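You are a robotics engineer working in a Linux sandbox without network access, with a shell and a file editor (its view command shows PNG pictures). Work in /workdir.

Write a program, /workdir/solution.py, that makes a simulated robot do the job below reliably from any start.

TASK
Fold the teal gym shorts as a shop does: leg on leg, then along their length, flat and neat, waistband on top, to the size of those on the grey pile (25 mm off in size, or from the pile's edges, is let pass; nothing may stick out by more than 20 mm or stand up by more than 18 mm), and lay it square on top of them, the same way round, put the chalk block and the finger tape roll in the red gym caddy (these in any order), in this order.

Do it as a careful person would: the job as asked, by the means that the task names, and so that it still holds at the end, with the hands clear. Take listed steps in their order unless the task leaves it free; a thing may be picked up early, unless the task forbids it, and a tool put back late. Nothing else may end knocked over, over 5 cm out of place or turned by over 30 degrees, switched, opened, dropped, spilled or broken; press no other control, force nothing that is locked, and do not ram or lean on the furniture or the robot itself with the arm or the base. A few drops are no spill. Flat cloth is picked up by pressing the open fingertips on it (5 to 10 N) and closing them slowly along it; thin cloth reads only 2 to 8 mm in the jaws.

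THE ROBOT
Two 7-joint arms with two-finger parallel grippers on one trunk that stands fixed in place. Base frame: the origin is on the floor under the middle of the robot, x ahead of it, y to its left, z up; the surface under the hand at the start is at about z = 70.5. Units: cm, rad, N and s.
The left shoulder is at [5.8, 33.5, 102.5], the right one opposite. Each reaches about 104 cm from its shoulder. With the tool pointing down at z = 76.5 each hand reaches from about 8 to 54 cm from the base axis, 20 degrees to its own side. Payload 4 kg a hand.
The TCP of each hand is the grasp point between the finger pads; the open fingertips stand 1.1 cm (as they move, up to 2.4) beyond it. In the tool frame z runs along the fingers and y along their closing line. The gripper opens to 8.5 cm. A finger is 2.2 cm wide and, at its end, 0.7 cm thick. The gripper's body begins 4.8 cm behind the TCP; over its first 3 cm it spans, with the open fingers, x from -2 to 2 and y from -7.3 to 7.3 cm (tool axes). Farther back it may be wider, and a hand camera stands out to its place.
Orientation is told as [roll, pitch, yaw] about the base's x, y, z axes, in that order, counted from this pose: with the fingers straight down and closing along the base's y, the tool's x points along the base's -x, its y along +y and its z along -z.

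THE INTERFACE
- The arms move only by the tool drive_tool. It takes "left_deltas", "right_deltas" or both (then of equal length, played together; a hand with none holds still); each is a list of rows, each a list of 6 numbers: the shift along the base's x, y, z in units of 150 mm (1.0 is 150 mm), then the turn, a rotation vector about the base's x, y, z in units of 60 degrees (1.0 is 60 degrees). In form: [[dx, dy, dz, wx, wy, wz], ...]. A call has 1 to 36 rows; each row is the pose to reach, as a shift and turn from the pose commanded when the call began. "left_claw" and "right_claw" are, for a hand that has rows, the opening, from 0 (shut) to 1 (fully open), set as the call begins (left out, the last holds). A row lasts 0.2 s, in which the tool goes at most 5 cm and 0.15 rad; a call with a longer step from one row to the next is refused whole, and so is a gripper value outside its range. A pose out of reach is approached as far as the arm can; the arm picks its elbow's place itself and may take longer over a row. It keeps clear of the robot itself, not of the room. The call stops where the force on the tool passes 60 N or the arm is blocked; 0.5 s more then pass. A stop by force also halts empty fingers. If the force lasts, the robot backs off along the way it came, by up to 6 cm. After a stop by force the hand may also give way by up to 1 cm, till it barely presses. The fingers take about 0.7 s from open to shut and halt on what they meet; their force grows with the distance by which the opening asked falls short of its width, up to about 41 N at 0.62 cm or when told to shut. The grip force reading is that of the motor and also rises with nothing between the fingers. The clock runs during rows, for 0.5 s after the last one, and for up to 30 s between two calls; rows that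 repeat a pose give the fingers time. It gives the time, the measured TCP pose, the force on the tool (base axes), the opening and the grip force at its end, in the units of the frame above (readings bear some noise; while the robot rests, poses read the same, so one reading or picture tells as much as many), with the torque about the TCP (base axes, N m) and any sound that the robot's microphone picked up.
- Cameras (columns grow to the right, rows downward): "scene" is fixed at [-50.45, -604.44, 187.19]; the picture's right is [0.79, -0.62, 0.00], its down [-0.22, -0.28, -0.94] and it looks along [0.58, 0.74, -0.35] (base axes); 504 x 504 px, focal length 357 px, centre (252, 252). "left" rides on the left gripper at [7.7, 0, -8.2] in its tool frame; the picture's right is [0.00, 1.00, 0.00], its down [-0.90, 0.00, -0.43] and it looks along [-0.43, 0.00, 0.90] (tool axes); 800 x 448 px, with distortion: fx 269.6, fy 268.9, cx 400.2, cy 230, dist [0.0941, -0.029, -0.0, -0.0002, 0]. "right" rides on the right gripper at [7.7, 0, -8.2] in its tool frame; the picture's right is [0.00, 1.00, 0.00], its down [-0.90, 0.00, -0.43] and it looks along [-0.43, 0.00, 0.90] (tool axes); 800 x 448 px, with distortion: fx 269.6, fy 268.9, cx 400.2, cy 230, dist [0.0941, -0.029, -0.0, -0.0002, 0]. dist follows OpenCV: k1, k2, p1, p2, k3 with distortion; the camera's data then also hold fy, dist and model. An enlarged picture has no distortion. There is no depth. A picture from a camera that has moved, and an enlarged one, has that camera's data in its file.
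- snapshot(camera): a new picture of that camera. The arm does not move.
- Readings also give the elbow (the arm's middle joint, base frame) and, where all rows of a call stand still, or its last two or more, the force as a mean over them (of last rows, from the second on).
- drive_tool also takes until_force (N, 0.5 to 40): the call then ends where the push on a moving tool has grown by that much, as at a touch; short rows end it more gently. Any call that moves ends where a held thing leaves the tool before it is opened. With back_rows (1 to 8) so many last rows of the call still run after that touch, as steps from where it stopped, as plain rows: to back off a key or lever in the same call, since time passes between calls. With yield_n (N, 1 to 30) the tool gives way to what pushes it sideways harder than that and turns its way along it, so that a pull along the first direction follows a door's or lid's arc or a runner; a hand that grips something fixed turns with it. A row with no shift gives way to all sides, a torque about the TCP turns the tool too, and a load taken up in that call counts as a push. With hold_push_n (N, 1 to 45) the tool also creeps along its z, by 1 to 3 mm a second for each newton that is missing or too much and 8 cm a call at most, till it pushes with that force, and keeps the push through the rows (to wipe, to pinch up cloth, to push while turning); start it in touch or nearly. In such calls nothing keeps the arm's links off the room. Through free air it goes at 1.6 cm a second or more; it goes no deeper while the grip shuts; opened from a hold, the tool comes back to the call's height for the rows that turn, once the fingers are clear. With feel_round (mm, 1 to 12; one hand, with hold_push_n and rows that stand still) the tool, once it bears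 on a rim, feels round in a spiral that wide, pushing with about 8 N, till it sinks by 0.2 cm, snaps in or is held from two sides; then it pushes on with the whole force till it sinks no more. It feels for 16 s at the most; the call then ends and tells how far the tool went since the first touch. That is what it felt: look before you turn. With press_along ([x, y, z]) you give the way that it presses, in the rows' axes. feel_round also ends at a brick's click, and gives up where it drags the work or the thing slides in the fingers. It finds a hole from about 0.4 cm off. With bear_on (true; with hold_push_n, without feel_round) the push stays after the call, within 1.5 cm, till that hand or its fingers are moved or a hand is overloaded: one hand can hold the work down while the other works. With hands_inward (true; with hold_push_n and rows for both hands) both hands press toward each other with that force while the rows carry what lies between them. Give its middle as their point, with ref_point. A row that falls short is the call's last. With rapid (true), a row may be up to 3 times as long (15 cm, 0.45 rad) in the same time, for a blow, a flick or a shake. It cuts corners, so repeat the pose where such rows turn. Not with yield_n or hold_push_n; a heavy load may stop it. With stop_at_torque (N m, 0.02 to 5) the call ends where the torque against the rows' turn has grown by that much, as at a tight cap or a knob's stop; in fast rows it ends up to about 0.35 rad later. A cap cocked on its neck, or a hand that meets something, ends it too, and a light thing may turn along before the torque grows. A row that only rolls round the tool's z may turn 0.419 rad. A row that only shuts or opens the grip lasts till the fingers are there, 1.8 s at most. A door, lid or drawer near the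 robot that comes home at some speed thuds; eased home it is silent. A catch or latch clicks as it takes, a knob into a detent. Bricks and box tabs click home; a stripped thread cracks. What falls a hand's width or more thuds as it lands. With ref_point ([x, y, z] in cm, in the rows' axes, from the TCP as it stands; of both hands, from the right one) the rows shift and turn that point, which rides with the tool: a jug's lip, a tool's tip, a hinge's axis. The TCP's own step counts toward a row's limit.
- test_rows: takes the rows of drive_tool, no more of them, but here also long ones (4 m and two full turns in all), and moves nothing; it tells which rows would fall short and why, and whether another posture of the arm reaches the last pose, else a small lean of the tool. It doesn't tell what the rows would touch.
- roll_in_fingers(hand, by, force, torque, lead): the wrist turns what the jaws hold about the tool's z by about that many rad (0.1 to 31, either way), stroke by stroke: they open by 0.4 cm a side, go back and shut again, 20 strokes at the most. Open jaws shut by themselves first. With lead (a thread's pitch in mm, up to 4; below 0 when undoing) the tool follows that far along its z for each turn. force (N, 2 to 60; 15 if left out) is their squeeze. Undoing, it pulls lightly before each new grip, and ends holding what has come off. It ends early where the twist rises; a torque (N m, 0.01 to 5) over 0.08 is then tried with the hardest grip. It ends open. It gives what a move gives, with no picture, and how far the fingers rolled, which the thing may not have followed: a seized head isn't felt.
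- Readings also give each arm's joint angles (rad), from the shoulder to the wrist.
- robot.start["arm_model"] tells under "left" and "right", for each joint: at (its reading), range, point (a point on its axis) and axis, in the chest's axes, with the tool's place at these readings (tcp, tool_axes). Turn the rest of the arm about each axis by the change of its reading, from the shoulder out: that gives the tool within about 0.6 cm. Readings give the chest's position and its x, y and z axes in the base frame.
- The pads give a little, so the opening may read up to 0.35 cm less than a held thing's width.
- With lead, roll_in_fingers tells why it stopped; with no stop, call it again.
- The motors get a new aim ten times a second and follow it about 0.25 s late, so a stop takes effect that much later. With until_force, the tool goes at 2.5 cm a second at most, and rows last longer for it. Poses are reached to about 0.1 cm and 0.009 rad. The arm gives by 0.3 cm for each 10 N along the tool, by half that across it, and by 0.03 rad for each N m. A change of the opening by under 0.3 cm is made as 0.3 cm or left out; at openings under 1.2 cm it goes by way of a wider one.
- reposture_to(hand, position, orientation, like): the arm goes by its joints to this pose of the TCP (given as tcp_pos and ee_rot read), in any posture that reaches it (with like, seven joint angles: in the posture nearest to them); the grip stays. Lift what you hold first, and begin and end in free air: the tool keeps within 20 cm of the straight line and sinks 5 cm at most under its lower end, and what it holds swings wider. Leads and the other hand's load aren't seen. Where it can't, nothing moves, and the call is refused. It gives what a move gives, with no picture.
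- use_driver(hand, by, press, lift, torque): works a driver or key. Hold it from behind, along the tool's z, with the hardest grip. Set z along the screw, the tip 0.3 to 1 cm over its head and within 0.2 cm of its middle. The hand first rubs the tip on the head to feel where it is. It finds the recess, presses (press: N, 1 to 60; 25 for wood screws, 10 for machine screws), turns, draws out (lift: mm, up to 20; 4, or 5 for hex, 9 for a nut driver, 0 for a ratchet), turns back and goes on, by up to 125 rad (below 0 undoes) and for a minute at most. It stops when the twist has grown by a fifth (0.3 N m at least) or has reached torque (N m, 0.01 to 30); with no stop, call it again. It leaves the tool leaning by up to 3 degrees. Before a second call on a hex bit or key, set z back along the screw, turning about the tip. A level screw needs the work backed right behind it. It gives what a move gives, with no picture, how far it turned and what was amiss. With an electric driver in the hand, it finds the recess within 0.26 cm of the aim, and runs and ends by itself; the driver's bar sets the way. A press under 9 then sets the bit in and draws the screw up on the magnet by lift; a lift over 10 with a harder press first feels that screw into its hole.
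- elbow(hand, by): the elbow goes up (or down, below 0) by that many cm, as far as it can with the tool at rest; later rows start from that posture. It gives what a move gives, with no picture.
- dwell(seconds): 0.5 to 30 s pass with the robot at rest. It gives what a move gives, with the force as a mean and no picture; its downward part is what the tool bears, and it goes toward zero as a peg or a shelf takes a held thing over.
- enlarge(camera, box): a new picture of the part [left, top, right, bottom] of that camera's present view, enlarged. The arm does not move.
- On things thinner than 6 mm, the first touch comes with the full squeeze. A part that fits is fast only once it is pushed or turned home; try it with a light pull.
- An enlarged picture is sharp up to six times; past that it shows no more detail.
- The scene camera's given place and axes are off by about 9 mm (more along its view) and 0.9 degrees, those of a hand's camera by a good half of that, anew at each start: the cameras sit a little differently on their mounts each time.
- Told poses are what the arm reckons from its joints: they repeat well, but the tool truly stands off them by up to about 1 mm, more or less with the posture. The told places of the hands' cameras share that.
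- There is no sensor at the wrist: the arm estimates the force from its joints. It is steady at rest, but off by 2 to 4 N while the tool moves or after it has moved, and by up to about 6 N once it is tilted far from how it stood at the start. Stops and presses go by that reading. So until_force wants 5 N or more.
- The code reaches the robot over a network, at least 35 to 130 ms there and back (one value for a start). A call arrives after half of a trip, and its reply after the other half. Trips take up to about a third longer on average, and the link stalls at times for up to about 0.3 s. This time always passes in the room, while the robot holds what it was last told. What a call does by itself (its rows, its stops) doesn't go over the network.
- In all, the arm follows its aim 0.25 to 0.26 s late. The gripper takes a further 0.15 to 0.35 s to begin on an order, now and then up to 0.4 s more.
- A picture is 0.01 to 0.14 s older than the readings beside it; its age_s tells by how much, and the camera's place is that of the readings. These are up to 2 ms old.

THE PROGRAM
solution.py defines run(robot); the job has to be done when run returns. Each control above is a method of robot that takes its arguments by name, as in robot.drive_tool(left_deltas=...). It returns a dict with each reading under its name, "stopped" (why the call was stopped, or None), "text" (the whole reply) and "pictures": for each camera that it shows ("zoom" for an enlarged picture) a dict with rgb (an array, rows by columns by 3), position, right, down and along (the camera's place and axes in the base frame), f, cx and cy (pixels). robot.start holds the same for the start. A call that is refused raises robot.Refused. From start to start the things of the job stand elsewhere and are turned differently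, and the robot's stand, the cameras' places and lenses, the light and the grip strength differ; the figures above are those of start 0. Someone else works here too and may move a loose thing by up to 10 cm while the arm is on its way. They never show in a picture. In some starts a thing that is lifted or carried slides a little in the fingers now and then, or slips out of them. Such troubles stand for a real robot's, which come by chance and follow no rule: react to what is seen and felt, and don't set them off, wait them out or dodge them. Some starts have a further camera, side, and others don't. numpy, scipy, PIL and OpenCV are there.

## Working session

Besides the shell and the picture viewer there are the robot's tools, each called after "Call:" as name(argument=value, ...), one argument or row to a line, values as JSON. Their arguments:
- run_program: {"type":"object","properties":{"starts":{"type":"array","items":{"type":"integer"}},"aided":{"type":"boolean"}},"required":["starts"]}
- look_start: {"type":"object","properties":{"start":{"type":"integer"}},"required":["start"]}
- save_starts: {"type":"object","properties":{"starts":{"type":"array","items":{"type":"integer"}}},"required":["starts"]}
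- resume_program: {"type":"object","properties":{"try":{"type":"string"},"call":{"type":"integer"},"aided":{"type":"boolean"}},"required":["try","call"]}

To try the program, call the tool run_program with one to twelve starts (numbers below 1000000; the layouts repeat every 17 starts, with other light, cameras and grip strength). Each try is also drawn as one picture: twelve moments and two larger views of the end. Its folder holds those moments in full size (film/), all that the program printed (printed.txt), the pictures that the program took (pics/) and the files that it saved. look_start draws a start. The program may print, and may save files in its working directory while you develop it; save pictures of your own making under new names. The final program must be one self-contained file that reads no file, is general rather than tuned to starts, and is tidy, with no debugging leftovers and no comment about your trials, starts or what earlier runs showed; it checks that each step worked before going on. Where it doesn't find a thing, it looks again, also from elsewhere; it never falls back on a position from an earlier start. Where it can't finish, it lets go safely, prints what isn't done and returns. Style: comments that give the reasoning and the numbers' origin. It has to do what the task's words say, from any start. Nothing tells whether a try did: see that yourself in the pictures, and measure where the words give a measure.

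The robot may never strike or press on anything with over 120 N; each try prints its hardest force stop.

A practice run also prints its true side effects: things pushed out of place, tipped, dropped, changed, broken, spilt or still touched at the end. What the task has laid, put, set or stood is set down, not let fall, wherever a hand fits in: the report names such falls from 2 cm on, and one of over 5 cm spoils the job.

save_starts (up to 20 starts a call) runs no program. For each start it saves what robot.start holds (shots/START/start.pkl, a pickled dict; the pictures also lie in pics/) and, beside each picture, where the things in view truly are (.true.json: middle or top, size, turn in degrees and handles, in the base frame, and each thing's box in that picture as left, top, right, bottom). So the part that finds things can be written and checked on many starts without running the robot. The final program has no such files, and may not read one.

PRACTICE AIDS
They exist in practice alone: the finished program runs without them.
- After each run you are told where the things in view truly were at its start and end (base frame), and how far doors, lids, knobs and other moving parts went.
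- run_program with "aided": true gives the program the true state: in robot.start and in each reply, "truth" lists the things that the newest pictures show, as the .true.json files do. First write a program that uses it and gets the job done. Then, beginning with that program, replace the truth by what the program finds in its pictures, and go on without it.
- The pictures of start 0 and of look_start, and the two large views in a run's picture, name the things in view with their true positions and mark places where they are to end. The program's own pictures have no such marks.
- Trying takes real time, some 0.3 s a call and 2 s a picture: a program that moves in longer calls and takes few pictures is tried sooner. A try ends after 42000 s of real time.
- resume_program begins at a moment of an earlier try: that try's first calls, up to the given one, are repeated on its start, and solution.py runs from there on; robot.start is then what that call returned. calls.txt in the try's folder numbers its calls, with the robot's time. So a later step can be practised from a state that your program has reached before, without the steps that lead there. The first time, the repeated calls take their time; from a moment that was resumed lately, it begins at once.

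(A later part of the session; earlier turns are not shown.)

Call:
run_program(
  starts=[0,1,2,3,4,5,6,7,8,9,10,11],
  aided=true,
)

```text
start 0: the program ran to its end; ended at 164 s after 103 calls; force stops 0; side effects: none; picture: runs/016_start0/film.png
truly, at the start (base frame, cm): teal gym shorts middle [55.5, -17.3, 74.0], its own corners (two of the hem, then the upper outer ends) [[60.4, -18.4, 70.6], [59.9, -6.6, 70.6], [48.8, -5.4, 71.0], [46.5, -20.2, 70.7]], the middle of its top edge [53.4, -9.6, 70.6], 18% lying open; chalk block middle [73.6, 32.1, 72.0], turned -81.0 degrees; red gym caddy top [73.2, 16.5, 70.9], turned -90.0 degrees; finger tape roll middle [73.0, 43.3, 71.7], turned -83.0 degrees; folded gym shorts middle [49.6, 31.5, 73.3], turned -88.0 degrees; folded gym shorts middle [48.8, 31.3, 71.7], turned -91.0 degrees; linen tray middle [49.9, 32.1, 71.1], turned -90.0 degrees
truly, at the end (base frame, cm): teal gym shorts middle [47.1, 33.6, 75.1], its own corners (two of the hem, then the upper outer ends) [[52.0, 19.3, 74.3], [53.7, 20.1, 75.8], [62.7, 30.1, 74.1], [60.4, 27.9, 75.2]], the middle of its top edge [62.2, 45.6, 76.7], 30% lying open; chalk block middle [73.6, 32.1, 72.0], turned -81.0 degrees; red gym caddy top [73.2, 16.5, 70.9], turned -90.0 degrees; finger tape roll middle [73.0, 43.3, 71.7], turned -83.0 degrees; folded gym shorts middle [49.6, 31.5, 73.3], turned -88.0 degrees; folded gym shorts middle [48.8, 31.3, 71.7], turned -91.0 degrees; linen tray middle [49.9, 32.1, 71.1], turned -90.0 degrees
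truly, parts that move: coffee mill drawer slides from 0 (shut) to 75 (open) mm: 0 at the start, 0 to 0 on the way, 0 at the end; coffee mill crank turns from 0 (shut) to 360 (open) degrees: 0 at the start, 0 to 0 on the way, 0 at the end

start 1: the program ran to its end; ended at 172 s after 106 calls; force stops 0; side effects: none; picture: runs/016_start1/film.png
truly, at the start (base frame, cm): teal gym shorts middle [45.5, -12.3, 74.0], its own corners (two of the hem, then the upper outer ends) [[50.4, -13.4, 70.6], [49.9, -1.6, 70.6], [38.8, -0.4, 71.0], [36.5, -15.2, 70.7]], the middle of its top edge [43.4, -4.6, 70.6], 18% lying open; chalk block middle [61.1, 36.4, 72.0], turned -104.0 degrees; red gym caddy top [62.3, 21.2, 70.9], turned -92.0 degrees; finger tape roll middle [60.8, 46.0, 71.7], turned -97.0 degrees; gym caddy middle [62.3, 21.2, 72.7], turned -92.0 degrees; folded gym shorts middle [37.2, 34.0, 73.3], turned -89.0 degrees; folded gym shorts middle [36.4, 33.8, 71.7], turned -91.0 degrees; linen tray middle [37.6, 34.5, 71.1], turned -90.0 degrees; coffee mill crank middle [54.0, -63.7, 90.3], turned to 0.0 degrees (shut 0.0, open 360.0); coffee pad middle [65.0, -47.5, 72.3], turned 0.0 degrees; coffee mill middle [54.0, -57.0, 78.8], turned -90.0 degrees; coffee pad middle [65.0, -47.5, 71.1], turned 0.0 degrees; coffee mill drawer middle [51.8, -57.0, 73.7], slid to 0.0 (shut 0.0, open 7.5); coffee dripper middle [75.7, -52.8, 86.4], turned 170.0 degrees
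truly, at the end (base frame, cm): teal gym shorts middle [36.9, 36.3, 75.1], its own corners (two of the hem, then the upper outer ends) [[43.8, 22.0, 74.3], [45.7, 22.5, 75.5], [52.1, 33.8, 74.5], [48.7, 31.6, 76.2]], the middle of its top edge [50.3, 48.9, 76.7], 31% lying open; chalk block middle [61.1, 36.4, 72.0], turned -104.0 degrees; red gym caddy top [62.3, 21.2, 70.9], turned -92.0 degrees; finger tape roll middle [60.8, 46.0, 71.7], turned -97.0 degrees; folded gym shorts middle [37.2, 34.0, 73.3], turned -89.0 degrees; folded gym shorts middle [36.4, 33.8, 71.7], turned -91.0 degrees; linen tray middle [37.6, 34.5, 71.1], turned -90.0 degrees; coffee mill crank middle [54.0, -63.7, 90.3], turned to 0.0 degrees (shut 0.0, open 360.0); coffee mill middle [54.0, -57.0, 78.8], turned -90.0 degrees; coffee pad middle [65.0, -47.5, 72.3], turned 0.0 degrees
truly, parts that move: coffee mill crank turns from 0 (shut) to 360 (open) degrees: 0 at the start, 0 to 0 on the way, 0 at the end; coffee mill drawer slides from 0 (shut) to 75 (open) mm: 0 at the start, 0 to 0 on the way, 0 at the end

start 2: the program ran to its end; ended at 159 s after 102 calls; force stops 0; side effects: none; picture: runs/016_start2/film.png
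truly, at the start (base frame, cm): teal gym shorts middle [50.5, -12.3, 74.0], its own corners (two of the hem, then the upper outer ends) [[55.4, -13.4, 70.6], [54.9, -1.6, 70.6], [43.8, -0.4, 71.0], [41.5, -15.2, 70.7]], the middle of its top edge [48.4, -4.6, 70.6], 18% lying open; chalk block middle [68.6, 36.6, 72.0], turned -72.0 degrees; red gym caddy top [66.7, 22.4, 70.9], turned -89.0 degrees; finger tape roll middle [67.3, 45.8, 71.7], turned -69.0 degrees; folded gym shorts middle [41.0, 36.4, 73.3], turned -90.0 degrees; gym caddy middle [66.7, 22.4, 72.7], turned -89.0 degrees; coffee mill crank middle [59.0, -63.7, 90.3], turned to 0.0 degrees (shut 0.0, open 360.0); coffee mill middle [59.0, -57.0, 78.8], turned -90.0 degrees; linen tray middle [41.4, 37.0, 71.1], turned -91.0 degrees; folded gym shorts middle [40.2, 36.3, 71.7], turned -92.0 degrees; coffee pad middle [70.0, -47.5, 72.3], turned 0.0 degrees; coffee mill drawer middle [56.8, -57.0, 73.7], slid to 0.0 (shut 0.0, open 7.5); coffee pad middle [70.0, -47.5, 71.1], turned 0.0 degrees
truly, at the end (base frame, cm): teal gym shorts middle [38.9, 39.4, 75.1], its own corners (two of the hem, then the upper outer ends) [[42.9, 27.3, 74.2], [45.4, 25.3, 74.9], [55.0, 35.1, 73.9], [51.9, 33.9, 75.9]], the middle of its top edge [53.9, 50.7, 76.9], 30% lying open; chalk block middle [68.6, 36.6, 72.0], turned -72.0 degrees; red gym caddy top [66.7, 22.4, 70.9], turned -89.0 degrees; finger tape roll middle [67.3, 45.8, 71.7], turned -69.0 degrees; folded gym shorts middle [41.0, 36.5, 73.3], turned -90.0 degrees; folded gym shorts middle [40.2, 36.3, 71.7], turned -92.0 degrees; linen tray middle [41.4, 37.0, 71.1], turned -91.0 degrees; coffee mill crank middle [59.0, -63.7, 90.3], turned to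 0.0 degrees (shut 0.0, open 360.0)
truly, parts that move: coffee mill crank turns from 0 (shut) to 360 (open) degrees: 0 at the start, 0 to 0 on the way, 0 at the end; coffee mill drawer slides from 0 (shut) to 75 (open) mm: 0 at the start, 0 to 0 on the way, 0 at the end

start 3: the program ran to its end; ended at 169 s after 109 calls; force stops 0; side effects: none; picture: runs/016_start3/film.png
truly, at the start (base frame, cm): teal gym shorts middle [45.5, 2.7, 74.0], its own corners (two of the hem, then the upper outer ends) [[50.4, 1.6, 70.6], [49.9, 13.4, 70.6], [38.8, 14.6, 71.0], [36.5, -0.2, 70.7]], the middle of its top edge [43.4, 10.4, 70.6], 18% lying open; chalk block middle [64.7, 52.0, 72.0], turned -122.0 degrees; red gym caddy top [63.2, 36.5, 70.9], turned -90.0 degrees; finger tape roll middle [61.6, 62.8, 71.7], turned -107.0 degrees; gym caddy middle [63.2, 36.5, 72.7], turned -90.0 degrees; folded gym shorts middle [37.8, 47.5, 73.3], turned -90.0 degrees; folded gym shorts middle [37.0, 47.4, 71.7], turned -93.0 degrees; linen tray middle [38.2, 48.0, 71.1], turned -92.0 degrees
truly, at the end (base frame, cm): teal gym shorts middle [36.1, 49.4, 75.1], its own corners (two of the hem, then the upper outer ends) [[42.3, 36.7, 74.3], [42.4, 34.0, 75.3], [52.0, 47.2, 74.0], [48.4, 44.9, 75.3]], the middle of its top edge [49.2, 60.8, 77.8], 31% lying open; chalk block middle [64.7, 52.0, 72.0], turned -122.0 degrees; red gym caddy top [63.2, 36.5, 70.9], turned -90.0 degrees; finger tape roll middle [61.6, 62.8, 71.7], turned -107.0 degrees; coffee mill crank middle [54.0, -48.7, 90.3], turned to 0.0 degrees (shut 0.0, open 360.0); coffee mill middle [54.0, -42.0, 78.8], turned -90.0 degrees; coffee mill drawer middle [51.8, -42.0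, 73.7], slid to 0.0 (shut 0.0, open 7.5); coffee pad middle [65.0, -32.5, 72.3], turned 0.0 degrees; folded gym shorts middle [37.8, 47.5, 73.3], turned -90.0 degrees; coffee dripper middle [75.7, -37.8, 86.4], turned 170.0 degrees; coffee pad middle [65.0, -32.5, 71.1], turned 0.0 degrees; folded gym shorts middle [37.0, 47.4, 71.7], turned -93.0 degrees; linen tray middle [38.2, 48.0, 71.1], turned -92.0 degrees; coffee carafe middle [75.4, -37.7, 76.3], turned 170.0 degrees
truly, parts that move: coffee mill crank turns from 0 (shut) to 360 (open) degrees: 0 at the start, 0 to 0 on the way, 0 at the end; coffee mill drawer slides from 0 (shut) to 75 (open) mm: 0 at the start, 0 to 0 on the way, 0 at the end

start 4: the program ran to its end; ended at 159 s after 109 calls; force stops 0; side effects: none; picture: runs/016_start4/film.png
truly, at the start (base frame, cm): teal gym shorts middle [55.5, -2.3, 74.0], its own corners (two of the hem, then the upper outer ends) [[60.4, -3.4, 70.6], [59.9, 8.4, 70.6], [48.8, 9.6, 71.0], [46.5, -5.2, 70.7]], the middle of its top edge [53.4, 5.4, 70.6], 18% lying open; chalk block middle [70.7, 43.8, 72.0], turned -81.0 degrees; red gym caddy top [72.3, 28.6, 70.9], turned -93.0 degrees; finger tape roll middle [72.4, 53.3, 71.7], turned -79.0 degrees; folded gym shorts middle [47.8, 43.5, 73.3], turned -89.0 degrees; folded gym shorts middle [47.0, 43.2, 71.7], turned -91.0 degrees; linen tray middle [48.2, 44.0, 71.1], turned -90.0 degrees
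truly, at the end (base frame, cm): teal gym shorts middle [49.7, 48.4, 75.7], its own corners (two of the hem, then the upper outer ends) [[54.6, 31.2, 74.3], [56.7, 42.1, 74.6], [63.8, 51.0, 78.0], [60.3, 40.4, 75.4]], the middle of its top edge [59.8, 58.8, 77.3], 33% lying open; chalk block middle [70.7, 43.8, 72.0], turned -81.0 degrees; red gym caddy top [72.3, 28.6, 70.9], turned -93.0 degrees; finger tape roll middle [72.4, 53.3, 71.7], turned -79.0 degrees; coffee mill crank middle [64.0, -53.7, 90.3], turned to 0.0 degrees (shut 0.0, open 360.0); folded gym shorts middle [47.8, 43.5, 73.3], turned -89.0 degrees; folded gym shorts middle [47.0, 43.2, 71.7], turned -91.0 degrees; linen tray middle [48.2, 44.0, 71.1], turned -90.0 degrees; coffee mill middle [64.0, -47.0, 78.8], turned -90.0 degrees; coffee mill drawer middle [61.8, -47.0, 73.7], slid to 0.0 (shut 0.0, open 7.5)
truly, parts that move: coffee mill crank turns from 0 (shut) to 360 (open) degrees: 0 at the start, 0 to 0 on the way, 0 at the end; coffee mill drawer slides from 0 (shut) to 75 (open) mm: 0 at the start, 0 to 0 on the way, 0 at the end

start 5: the program ran to its end; ended at 168 s after 109 calls; force stops 0; side effects: none; picture: runs/016_start5/film.png
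truly, at the start (base frame, cm): teal gym shorts middle [50.5, -2.3, 74.0], its own corners (two of the hem, then the upper outer ends) [[55.4, -3.4, 70.6], [54.9, 8.4, 70.6], [43.8, 9.6, 71.0], [41.5, -5.2, 70.7]], the middle of its top edge [48.4, 5.4, 70.6], 18% lying open; chalk block middle [69.8, 45.3, 72.0], turned -108.0 degrees; red gym caddy top [67.9, 31.3, 70.9], turned -92.0 degrees; finger tape roll middle [68.5, 53.5, 71.7], turned -92.0 degrees; folded gym shorts middle [42.7, 41.4, 73.3], turned -93.0 degrees; gym caddy middle [67.9, 31.3, 72.7], turned -92.0 degrees; folded gym shorts middle [41.8, 41.8, 71.7], turned -96.0 degrees; linen tray middle [43.1, 41.9, 71.1], turned -95.0 degrees
truly, at the end (base frame, cm): teal gym shorts middle [40.2, 43.5, 75.2], its own corners (two of the hem, then the upper outer ends) [[43.9, 30.6, 74.3], [45.4, 29.3, 75.4], [54.6, 41.5, 74.2], [54.2, 37.1, 75.8]], the middle of its top edge [56.3, 56.0, 76.2], 31% lying open; chalk block middle [69.8, 45.3, 72.0], turned -108.0 degrees; red gym caddy top [67.9, 31.3, 70.9], turned -92.0 degrees; finger tape roll middle [68.5, 53.5, 71.7], turned -92.0 degrees; coffee mill crank middle [59.0, -53.7, 90.3], turned to 0.0 degrees (shut 0.0, open 360.0); folded gym shorts middle [42.7, 41.4, 73.3], turned -93.0 degrees; coffee mill middle [59.0, -47.0, 78.8], turned -90.0 degrees; folded gym shorts middle [41.8, 41.8, 71.7], turned -96.0 degrees; coffee mill drawer middle [56.8, -47.0, 73.7], slid to 0.0 (shut 0.0, open 7.5); linen tray middle [43.1, 41.9, 71.1], turned -95.0 degrees; coffee pad middle [70.0, -37.5, 72.3], turned 0.0 degrees; coffee pad middle [70.0, -37.5, 71.1], turned 0.0 degrees
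truly, parts that move: coffee mill crank turns from 0 (shut) to 360 (open) degrees: 0 at the start, 0 to 0 on the way, 0 at the end; coffee mill drawer slides from 0 (shut) to 75 (open) mm: 0 at the start, 0 to 0 on the way, 0 at the end

start 6: the program ran to its end; ended at 60 s after 44 calls; force stops 0; side effects: gym shorts is still touched; picture: runs/016_start6/film.png
truly, at the start (base frame, cm): teal gym shorts middle [45.5, -7.3, 74.0], its own corners (two of the hem, then the upper outer ends) [[50.4, -8.4, 70.6], [49.9, 3.4, 70.6], [38.8, 4.6, 71.0], [36.5, -10.2, 70.7]], the middle of its top edge [43.4, 0.4, 70.6], 18% lying open; chalk block middle [60.4, 41.7, 72.0], turned -59.0 degrees; red gym caddy top [62.3, 26.5, 70.9], turned -90.0 degrees; finger tape roll middle [62.9, 51.8, 71.7], turned -82.0 degrees; gym caddy middle [62.3, 26.5, 72.7], turned -90.0 degrees; folded gym shorts middle [37.4, 38.7, 73.3], turned -88.0 degrees; folded gym shorts middle [36.6, 38.5, 71.7], turned -90.0 degrees; linen tray middle [37.8, 39.2, 71.1], turned -89.0 degrees
truly, at the end (base frame, cm): teal gym shorts middle [42.0, 5.1, 96.8], its own corners (two of the hem, then the upper outer ends) [[43.0, 8.8, 70.6], [51.1, 6.6, 83.0], [41.5, 7.0, 127.9], [32.6, 9.8, 97.0]], the middle of its top edge [36.2, 10.0, 109.2], 11% lying open; chalk block middle [60.4, 41.7, 72.0], turned -59.0 degrees; red gym caddy top [62.3, 26.5, 70.9], turned -90.0 degrees; finger tape roll middle [62.9, 51.8, 71.7], turned -82.0 degrees; folded gym shorts middle [37.4, 38.7, 73.3], turned -88.0 degrees; linen tray middle [37.8, 39.2, 71.1], turned -89.0 degrees; folded gym shorts middle [36.6, 38.5, 71.7], turned -90.0 degrees
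truly, parts that move: coffee mill crank turns from 0 (shut) to 360 (open) degrees: 0 at the start, 0 to 0 on the way, 0 at the end; coffee mill drawer slides from 0 (shut) to 75 (open) mm: 0 at the start, 0 to 0 on the way, 0 at the end
s not hold the shorts" % hand)
<run_path>.Failed: the right hand does not hold the shorts

start 7: the program ran to its end; ended at 64 s after 52 calls; force stops 0; side effects: gym shorts is still touched; picture: runs/016_start7/film.png
truly, at the start (base frame, cm): teal gym shorts middle [55.2, 4.5, 74.0], its own corners (two of the hem, then the upper outer ends) [[60.0, 3.5, 70.6], [59.3, 15.2, 70.6], [48.2, 16.2, 71.0], [46.2, 1.4, 70.7]], the middle of its top edge [52.9, 12.1, 70.6], 18% lying open; chalk block middle [71.1, 45.6, 72.0], turned -78.0 degrees; red gym caddy top [72.8, 31.7, 70.9], turned -92.0 degrees; finger tape roll middle [72.6, 53.3, 71.7], turned -94.0 degrees; folded gym shorts middle [48.9, 46.7, 73.3], turned -88.0 degrees; coffee mill crank middle [64.0, -53.7, 90.3], turned to 0.0 degrees (shut 0.0, open 360.0); coffee mill middle [64.0, -47.0, 78.8], turned -90.0 degrees; folded gym shorts middle [48.1, 46.5, 71.7], turned -91.0 degrees; coffee mill drawer middle [61.8, -47.0, 73.7], slid to 0.0 (shut 0.0, open 7.5); coffee pad middle [75.0, -37.5, 72.3], turned 0.0 degrees; linen tray middle [49.2, 47.2, 71.1], turned -89.0 degrees; coffee pad middle [75.0, -37.5, 71.1], turned 0.0 degrees
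truly, at the end (base frame, cm): teal gym shorts middle [41.6, 5.5, 97.2], its own corners (two of the hem, then the upper outer ends) [[42.0, 9.1, 70.6], [52.2, 10.0, 83.6], [41.3, 7.7, 128.8], [32.2, 11.0, 98.0]], the middle of its top edge [36.7, 10.8, 110.1], 12% lying open; chalk block middle [71.1, 45.6, 72.0], turned -78.0 degrees; red gym caddy top [72.8, 31.7, 70.9], turned -92.0 degrees; finger tape roll middle [72.6, 53.3, 71.7], turned -94.0 degrees
truly, parts that move: coffee mill crank turns from 0 (shut) to 360 (open) degrees: 0 at the start, 0 to 0 on the way, 0 at the end; coffee mill drawer slides from 0 (shut) to 75 (open) mm: 0 at the start, 0 to 0 on the way, 0 at the end
s not hold the shorts" % hand)
<run_path>.Failed: the right hand does not hold the shorts

start 8: the program ran to its end; ended at 65 s after 48 calls; force stops 0; side effects: gym shorts is still touched; picture: runs/016_start8/film.png
truly, at the start (base frame, cm): teal gym shorts middle [45.5, -7.3, 74.0], its own corners (two of the hem, then the upper outer ends) [[50.4, -8.4, 70.6], [49.9, 3.4, 70.6], [38.8, 4.6, 71.0], [36.5, -10.2, 70.7]], the middle of its top edge [43.4, 0.4, 70.6], 18% lying open; chalk block middle [64.3, 42.4, 72.0], turned -98.0 degrees; red gym caddy top [60.3, 27.0, 70.9], turned -89.0 degrees; finger tape roll middle [61.5, 53.6, 71.7], turned -105.0 degrees; coffee pad middle [65.0, -42.5, 72.3], turned 0.0 degrees; coffee pad middle [65.0, -42.5, 71.1], turned 0.0 degrees; coffee mill middle [54.0, -52.0, 78.8], turned -90.0 degrees; coffee mill crank middle [54.0, -58.7, 90.3], turned to 0.0 degrees (shut 0.0, open 360.0); coffee mill drawer middle [51.8, -52.0, 73.7], slid to 0.0 (shut 0.0, open 7.5); coffee dripper middle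 [75.7, -47.8, 86.4], turned 170.0 degrees; folded gym shorts middle [36.2, 38.8, 73.3], turned -91.0 degrees; gym caddy middle [60.3, 27.0, 72.7], turned -89.0 degrees; folded gym shorts middle [35.4, 38.7, 71.7], turned -93.0 degrees; linen tray middle [36.6, 39.3, 71.1], turned -92.0 degrees; coffee carafe middle [75.4, -47.7, 76.3], turned 170.0 degrees
truly, at the end (base frame, cm): teal gym shorts middle [42.2, 5.0, 96.7], its own corners (two of the hem, then the upper outer ends) [[38.4, 4.6, 70.7], [51.0, 10.3, 83.3], [41.6, 7.0, 128.3], [31.3, 7.9, 97.0]], the middle of its top edge [35.7, 9.1, 109.6], 11% lying open; chalk block middle [64.3, 42.4, 72.0], turned -98.0 degrees; red gym caddy top [60.3, 27.0, 70.9], turned -89.0 degrees; finger tape roll middle [61.5, 53.6, 71.7], turned -105.0 degrees; folded gym shorts middle [36.2, 38.8, 73.3], turned -91.0 degrees
truly, parts that move: coffee mill crank turns from 0 (shut) to 360 (open) degrees: 0 at the start, 0 to 0 on the way, 0 at the end; coffee mill drawer slides from 0 (shut) to 75 (open) mm: 0 at the start, 0 to 0 on the way, 0 at the end
s not hold the shorts" % hand)
<run_path>.Failed: the right hand does not hold the shorts

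start 9: the program ran to its end; ended at 183 s after 121 calls; force stops 0; side effects: none; picture: runs/016_start9/film.png
truly, at the start (base frame, cm): teal gym shorts middle [50.5, -7.3, 74.0], its own corners (two of the hem, then the upper outer ends) [[55.4, -8.4, 70.6], [54.9, 3.4, 70.6], [43.8, 4.6, 71.0], [41.5, -10.2, 70.7]], the middle of its top edge [48.4, 0.4, 70.6], 18% lying open; chalk block middle [69.2, 42.3, 72.0], turned -85.0 degrees; red gym caddy top [68.2, 26.5, 70.9], turned -90.0 degrees; finger tape roll middle [66.4, 51.6, 71.7], turned -90.0 degrees; folded gym shorts middle [42.7, 33.2, 73.3], turned -96.0 degrees; folded gym shorts middle [42.0, 33.9, 71.7], turned -98.0 degrees; linen tray middle [43.1, 33.7, 71.1], turned -97.0 degrees; gym caddy middle [68.2, 26.5, 72.7], turned -90.0 degrees; coffee pad middle [70.0, -42.5, 72.3], turned 0.0 degrees; coffee pad middle [70.0, -42.5, 71.1], turned 0.0 degrees; coffee mill middle [59.0, -52.0, 78.8], turned -90.0 degrees; coffee mill drawer middle [56.8, -52.0, 73.7], slid to 0.0 (shut 0.0, open 7.5)
truly, at the end (base frame, cm): teal gym shorts middle [40.7, 35.2, 75.1], its own corners (two of the hem, then the upper outer ends) [[44.8, 21.4, 74.4], [43.3, 20.3, 75.4], [56.6, 30.8, 73.6], [53.4, 28.5, 76.6]], the middle of its top edge [55.5, 45.5, 77.5], 30% lying open; chalk block middle [69.2, 42.3, 72.0], turned -85.0 degrees; red gym caddy top [68.2, 26.5, 70.9], turned -90.0 degrees; finger tape roll middle [66.4, 51.6, 71.7], turned -90.0 degrees; folded gym shorts middle [42.7, 33.2, 73.3], turned -96.0 degrees; coffee mill crank middle [59.0, -58.7, 90.3], turned to 0.0 degrees (shut 0.0, open 360.0); folded gym shorts middle [42.0, 33.8, 71.7], turned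 -98.0 degrees; linen tray middle [43.1, 33.7, 71.1], turned -97.0 degrees; coffee mill middle [59.0, -52.0, 78.8], turned -90.0 degrees; coffee mill drawer middle [56.8, -52.0, 73.7], slid to 0.0 (shut 0.0, open 7.5); coffee pad middle [70.0, -42.5, 72.3], turned 0.0 degrees
truly, parts that move: coffee mill drawer slides from 0 (shut) to 75 (open) mm: 0 at the start, 0 to 0 on the way, 0 at the end; coffee mill crank turns from 0 (shut) to 360 (open) degrees: 0 at the start, 0 to 0 on the way, 0 at the end

start 10: the program ran to its end; ended at 182 s after 122 calls; force stops 0; side effects: none; picture: runs/016_start10/film.png
truly, at the start (base frame, cm): teal gym shorts middle [50.5, -12.3, 74.0], its own corners (two of the hem, then the upper outer ends) [[55.4, -13.4, 70.6], [54.9, -1.6, 70.6], [43.8, -0.4, 71.0], [41.5, -15.2, 70.7]], the middle of its top edge [48.4, -4.6, 70.6], 18% lying open; chalk block middle [68.9, 34.5, 72.0], turned -77.0 degrees; red gym caddy top [67.3, 19.7, 70.9], turned -84.0 degrees; finger tape roll middle [63.6, 46.2, 71.7], turned -99.0 degrees; folded gym shorts middle [41.7, 34.9, 73.3], turned -88.0 degrees; folded gym shorts middle [40.9, 34.7, 71.7], turned -91.0 degrees; linen tray middle [42.0, 35.5, 71.1], turned -90.0 degrees; gym caddy middle [67.3, 19.7, 72.7], turned -84.0 degrees; coffee pad middle [70.0, -47.5, 72.3], turned 0.0 degrees; coffee pad middle [70.0, -47.5, 71.1], turned 0.0 degrees
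truly, at the end (base frame, cm): teal gym shorts middle [40.7, 36.7, 75.2], its own corners (two of the hem, then the upper outer ends) [[45.1, 21.8, 74.2], [43.7, 20.6, 75.4], [56.1, 34.5, 73.1], [53.4, 31.3, 76.4]], the middle of its top edge [53.5, 49.7, 76.9], 29% lying open; chalk block middle [68.9, 34.5, 72.0], turned -77.0 degrees; red gym caddy top [67.3, 19.7, 70.9], turned -84.0 degrees; finger tape roll middle [63.6, 46.2, 71.7], turned -99.0 degrees; folded gym shorts middle [41.7, 34.9, 73.3], turned -88.0 degrees; folded gym shorts middle [40.9, 34.7, 71.7], turned -91.0 degrees; linen tray middle [42.0, 35.5, 71.1], turned -90.0 degrees; coffee mill crank middle [59.0, -63.7, 90.3], turned to 0.0 degrees (shut 0.0, open 360.0)
truly, parts that move: coffee mill drawer slides from 0 (shut) to 75 (open) mm: 0 at the start, 0 to 0 on the way, 0 at the end; coffee mill crank turns from 0 (shut) to 360 (open) degrees: 0 at the start, 0 to 0 on the way, 0 at the end

start 11: the program ran to its end; ended at 182 s after 131 calls; force stops 0; side effects: none; picture: runs/016_start11/film.png
truly, at the start (base frame, cm): teal gym shorts middle [55.5, -12.3, 74.0], its own corners (two of the hem, then the upper outer ends) [[60.4, -13.4, 70.6], [59.9, -1.6, 70.6], [48.8, -0.4, 71.0], [46.5, -15.2, 70.7]], the middle of its top edge [53.4, -4.6, 70.6], 18% lying open; chalk block middle [71.3, 37.5, 72.0], turned -87.0 degrees; red gym caddy top [72.7, 23.0, 70.9], turned -87.0 degrees; finger tape roll middle [71.8, 45.0, 71.7], turned -99.0 degrees; folded gym shorts middle [47.8, 30.1, 73.3], turned -85.0 degrees; coffee mill crank middle [64.0, -63.7, 90.3], turned to 0.0 degrees (shut 0.0, open 360.0); folded gym shorts middle [47.0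, 30.2, 71.7], turned -88.0 degrees; coffee mill middle [64.0, -57.0, 78.8], turned -90.0 degrees; coffee mill drawer middle [61.8, -57.0, 73.7], slid to 0.0 (shut 0.0, open 7.5); linen tray middle [48.1, 30.7, 71.1], turned -87.0 degrees
truly, at the end (base frame, cm): teal gym shorts middle [45.5, 32.0, 75.1], its own corners (two of the hem, then the upper outer ends) [[51.4, 19.0, 74.4], [51.3, 16.4, 75.0], [62.1, 29.3, 74.0], [59.3, 26.0, 76.9]], the middle of its top edge [59.3, 43.9, 77.4], 31% lying open; chalk block middle [71.3, 37.5, 72.0], turned -87.0 degrees; red gym caddy top [72.7, 23.0, 70.9], turned -87.0 degrees; finger tape roll middle [71.8, 45.0, 71.7], turned -99.0 degrees; folded gym shorts middle [47.8, 30.1, 73.3], turned -85.0 degrees; folded gym shorts middle [47.1, 30.2, 71.7], turned -88.0 degrees; linen tray middle [48.1, 30.7, 71.1], turned -87.0 degrees
truly, parts that move: coffee mill crank turns from 0 (shut) to 360 (open) degrees: 0 at the start, 0 to 0 on the way, 0 at the end; coffee mill drawer slides from 0 (shut) to 75 (open) mm: 0 at the start, 0 to 0 on the way, 0 at the end
```

```bash
cd /workdir; for s in 0 1 2 3 4 5 6 7 8 9 10 11; do echo "== $s"; grep -h "VAR\|AWAIT\|HANG\|REL\|SPREAD\|HALVED\|PACKET\|FLAT\|!!" runs/016_start$s/log.txt | sed 's/abs.*//' | cut -c1-170; done
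```

```text
== 0
VAR 0 G 0 26.3 0.6
REL A [ 0.03  0.77 -1.17] 0.23
AWAIT az 66 r 11.8 (true 48 11.1) face 69 err [-2.6  2.5  0.3] 
REL shut [ 0.78  1.5  -1.29] 0.26
SPREAD 36.0 45.4 1868 A [-0.8  1.4  0.8] B [ 0.  -1.3  0.2] 74.4
HALVED [47.42 28.63] 1131 73.8
PACKET [-0.83  0.43] [27.69 28.25] 78.7
FLAT 12 77.6
== 1
VAR 1 G 0 25.1 0.6
REL A [-0.07  0.77 -0.94] 0.3
AWAIT az 70 r 10.8 (true 53 10.5) face 68 err [-2.7  1.8  0.2] 
REL shut [ 0.58  1.41 -1.17] 0.33
SPREAD 36.0 45.4 2026 A [-1.3  1.8  1.6] B [ 0.5 -2.   0.3] 73.6
HALVED [47.21 29.39] 1135 73.7
PACKET [0.97 0.41] [27.57 30.16] 78.8
FLAT 35 77.3
== 2
VAR 2 G 0 27 0
REL A [ 0.01  0.92 -0.95] 0.27
AWAIT az 66 r 10.7 (true 51 10.5) face 69 err [-2.2  1.7  0.1] 
REL shut [ 0.78  1.49 -1.06] 0.27
SPREAD 35.4 45.5 1958 A [-1.   1.7  1.7] B [ 0.4 -1.4  0.3] 73.9
HALVED [47.67 27.81] 1112 74.4
PACKET [-0.65  1.15] [28.87 28.54] 78.4
FLAT 12 77.6
== 3
VAR 3 G 1 26.3 0.6
REL A [-0.15  0.68 -1.06] 0.23
HANG right [  6.45   6.98 -33.16] az 47 
HANG right [  6.35   7.18 -33.06] az 49 
REL shut left [ 1.06 -0.06 -0.83] 0.2
SPREAD 34.4 45.4 2099 A [-1.7  1.2  0.5] B [-0.5  0.7  1.7] 73.4
HALVED [46.99 29.23] 1084 74.2
PACKET [-0.02  0.39] [28.8 29.9] 78.0
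FLAT 35 77.8
== 4
VAR 4 G 1 25.1 0.6
REL A [ 0.02  0.81 -1.07] 0.3
HANG right [  6.22   8.61 -32.97] az 54 
HANG right [  6.72   8.01 -32.97] az 50 
HANG right [  7.02   7.31 -32.97] az 46 
HANG right [  7.12   7.11 -32.97] az 45 
REL shut left [ 0.97 -0.28 -1.09] 0.18
SPREAD 34.2 45.8 2069 A [-1.6  1.2  0.5] B [-0.1  0.8  1.1] 73.6
HALVED [47.06 29.47] 1038 75.5
PACKET [2.   1.13] [29.25 31.5 ] 79.4
FLAT 12 79.4
== 5
VAR 5 G 1 27 0
REL A [-0.06  0.87 -0.99] 0.27
HANG right [  5.84   8.87 -32.89] az 57 
HANG right [  6.04   8.67 -32.89] az 55 
REL shut left [ 1.67  0.76 -0.86] 0.2
SPREAD 34.6 44.8 2075 A [-1.7  1.   1.8] B [-0.2  0.2  2.3] 73.8
HALVED [44.15 28.6 ] 1011 75.1
PACKET [-0.47  1.06] [28.54 29.82] 78.4
FLAT 35 77.7
== 6
VAR 6 G 2 26.3 0.6
REL A [-0.15  0.68 -1.05] 0.29
HANG right [  5.65   8.28 -32.65] az 56 
HANG right [  5.45   8.48 -32.65] az 57 
REL shut left [ 0.79 -0.18 -0.98] 0.15
HANG left [-10.91  -0.29 -31.31] az -178 
HANG left [-11.11   0.21 -31.21] az 179 
REL shut right [ 1.13  0.89 -1.32] 0.0
== 7
VAR 7 G 2 25.1 0.6
REL A [-0.15  0.69 -1.  ] 0.28
HANG right [  6.65   8.99 -32.4 ] az 54 
HANG right [  6.15   9.69 -32.3 ] az 58 
HANG right [  5.95   9.79 -32.3 ] az 59 
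REL shut left [ 1.6   0.79 -0.95] 0.21
HANG left [ -9.68  -1.67 -30.8 ] az -170 
HANG left [ -9.28   0.53 -30.8 ] az 177 
HANG left [ -9.48  -0.37 -30.8 ] az -178 
HANG left [ -9.68  -1.37 -30.8 ] az -172 
HANG left [ -9.68  -0.97 -30.8 ] az -174 
REL shut right [-0.41  3.25 -0.84] 0.0
== 8
VAR 8 G 2 27 0
REL A [-0.17  0.2  -0.62] 0.28
HANG right [  5.73   7.9  -32.52] az 54 
HANG right [  5.73   8.   -32.52] az 54 
REL shut left [ 1.02 -0.03 -1.06] 0.2
HANG left [-12.78  -3.21 -30.96] az -166 
HANG left [-12.28  -1.21 -31.26] az -174 
HANG left [-12.48  -2.21 -31.16] az -170 
HANG left [-12.48  -1.91 -31.16] az -171 
REL shut right [ 1.55  0.97 -1.44] 0.0
== 9
VAR 9 G 3 26.3 0.6
REL A [-0.07  0.9  -0.99] 0.27
HANG right [  7.03   7.6  -32.69] az 47 
HANG right [  7.03   7.5  -32.69] az 47 
REL shut left [ 1.88  2.05 -1.17] 0.2
HANG left [ -7.92 -10.44 -28.59] az -127 
HANG left [ -7.92 -10.44 -28.49] az -127 
REL shut right [-1.46  1.42 -0.49] 0.2
SPREAD 35.2 44.8 2053 A [-0.7  0.8  2.1] B [-0.6 -0.3  3.4] 75.0
HALVED [47.87 30.34] 1057 74.3
PACKET [-0.18  0.52] [29.37 28.83] 78.3
FLAT 35 77.5
== 10
VAR 10 G 3 25.1 0.6
REL A [ 0.09  0.8  -0.98] 0.29
HANG right [  7.39   7.9  -32.68] az 47 
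HANG right [  7.39   7.8  -32.68] az 47 
REL shut left [ 1.95  2.44 -1.13] 0.2
HANG left [ -9.25  -6.7  -28.92] az -144 
HANG left [ -9.85  -5.   -28.82] az -153 
HANG left [ -9.95  -6.2  -28.62] az -148 
HANG left [ -9.55  -7.8  -28.52] az -141 
HANG left [ -9.35  -8.1  -28.52] az -139 
REL shut right [-1.01  2.16 -0.43] 0.16
SPREAD 34.8 45.2 2072 A [-0.7  0.6  1.6] B [-0.6 -0.3  3.4] 74.1
HALVED [46.06 30.43] 995 74.2
PACKET [0.81 0.31] [27.62 30.37] 78.9
FLAT 12 77.7
== 11
VAR 11 G 3 27 0
REL A [-0.08  0.85 -0.88] 0.27
HANG right [  5.62   9.35 -32.18] az 59 
HANG right [  5.72   9.05 -32.18] az 58 
REL shut left [ 1.52  2.63 -1.14] 0.2
HANG left [ -7.5   -9.32 -28.92] az -129 
HANG left [ -6.8  -10.72 -28.82] az -122 
HANG left [ -6.4  -11.52 -28.62] az -119 
HANG left [ -7.1  -10.82 -28.62] az -123 
HANG left [ -6.2  -11.72 -28.62] az -118 
HANG left [ -7.   -11.02 -28.62] az -122 
REL shut right [-0.76 -1.33 -1.17] 0.27
SPREAD 35.8 45.0 2099 A [0.  0.1 2.5] B [-0.8  0.3  3.5] 74.0
HALVED [46.42 28.98] 1039 75.2
PACKET [-0.01 -0.5 ] [29.22 30.29] 78.3
FLAT 35 77.6
```

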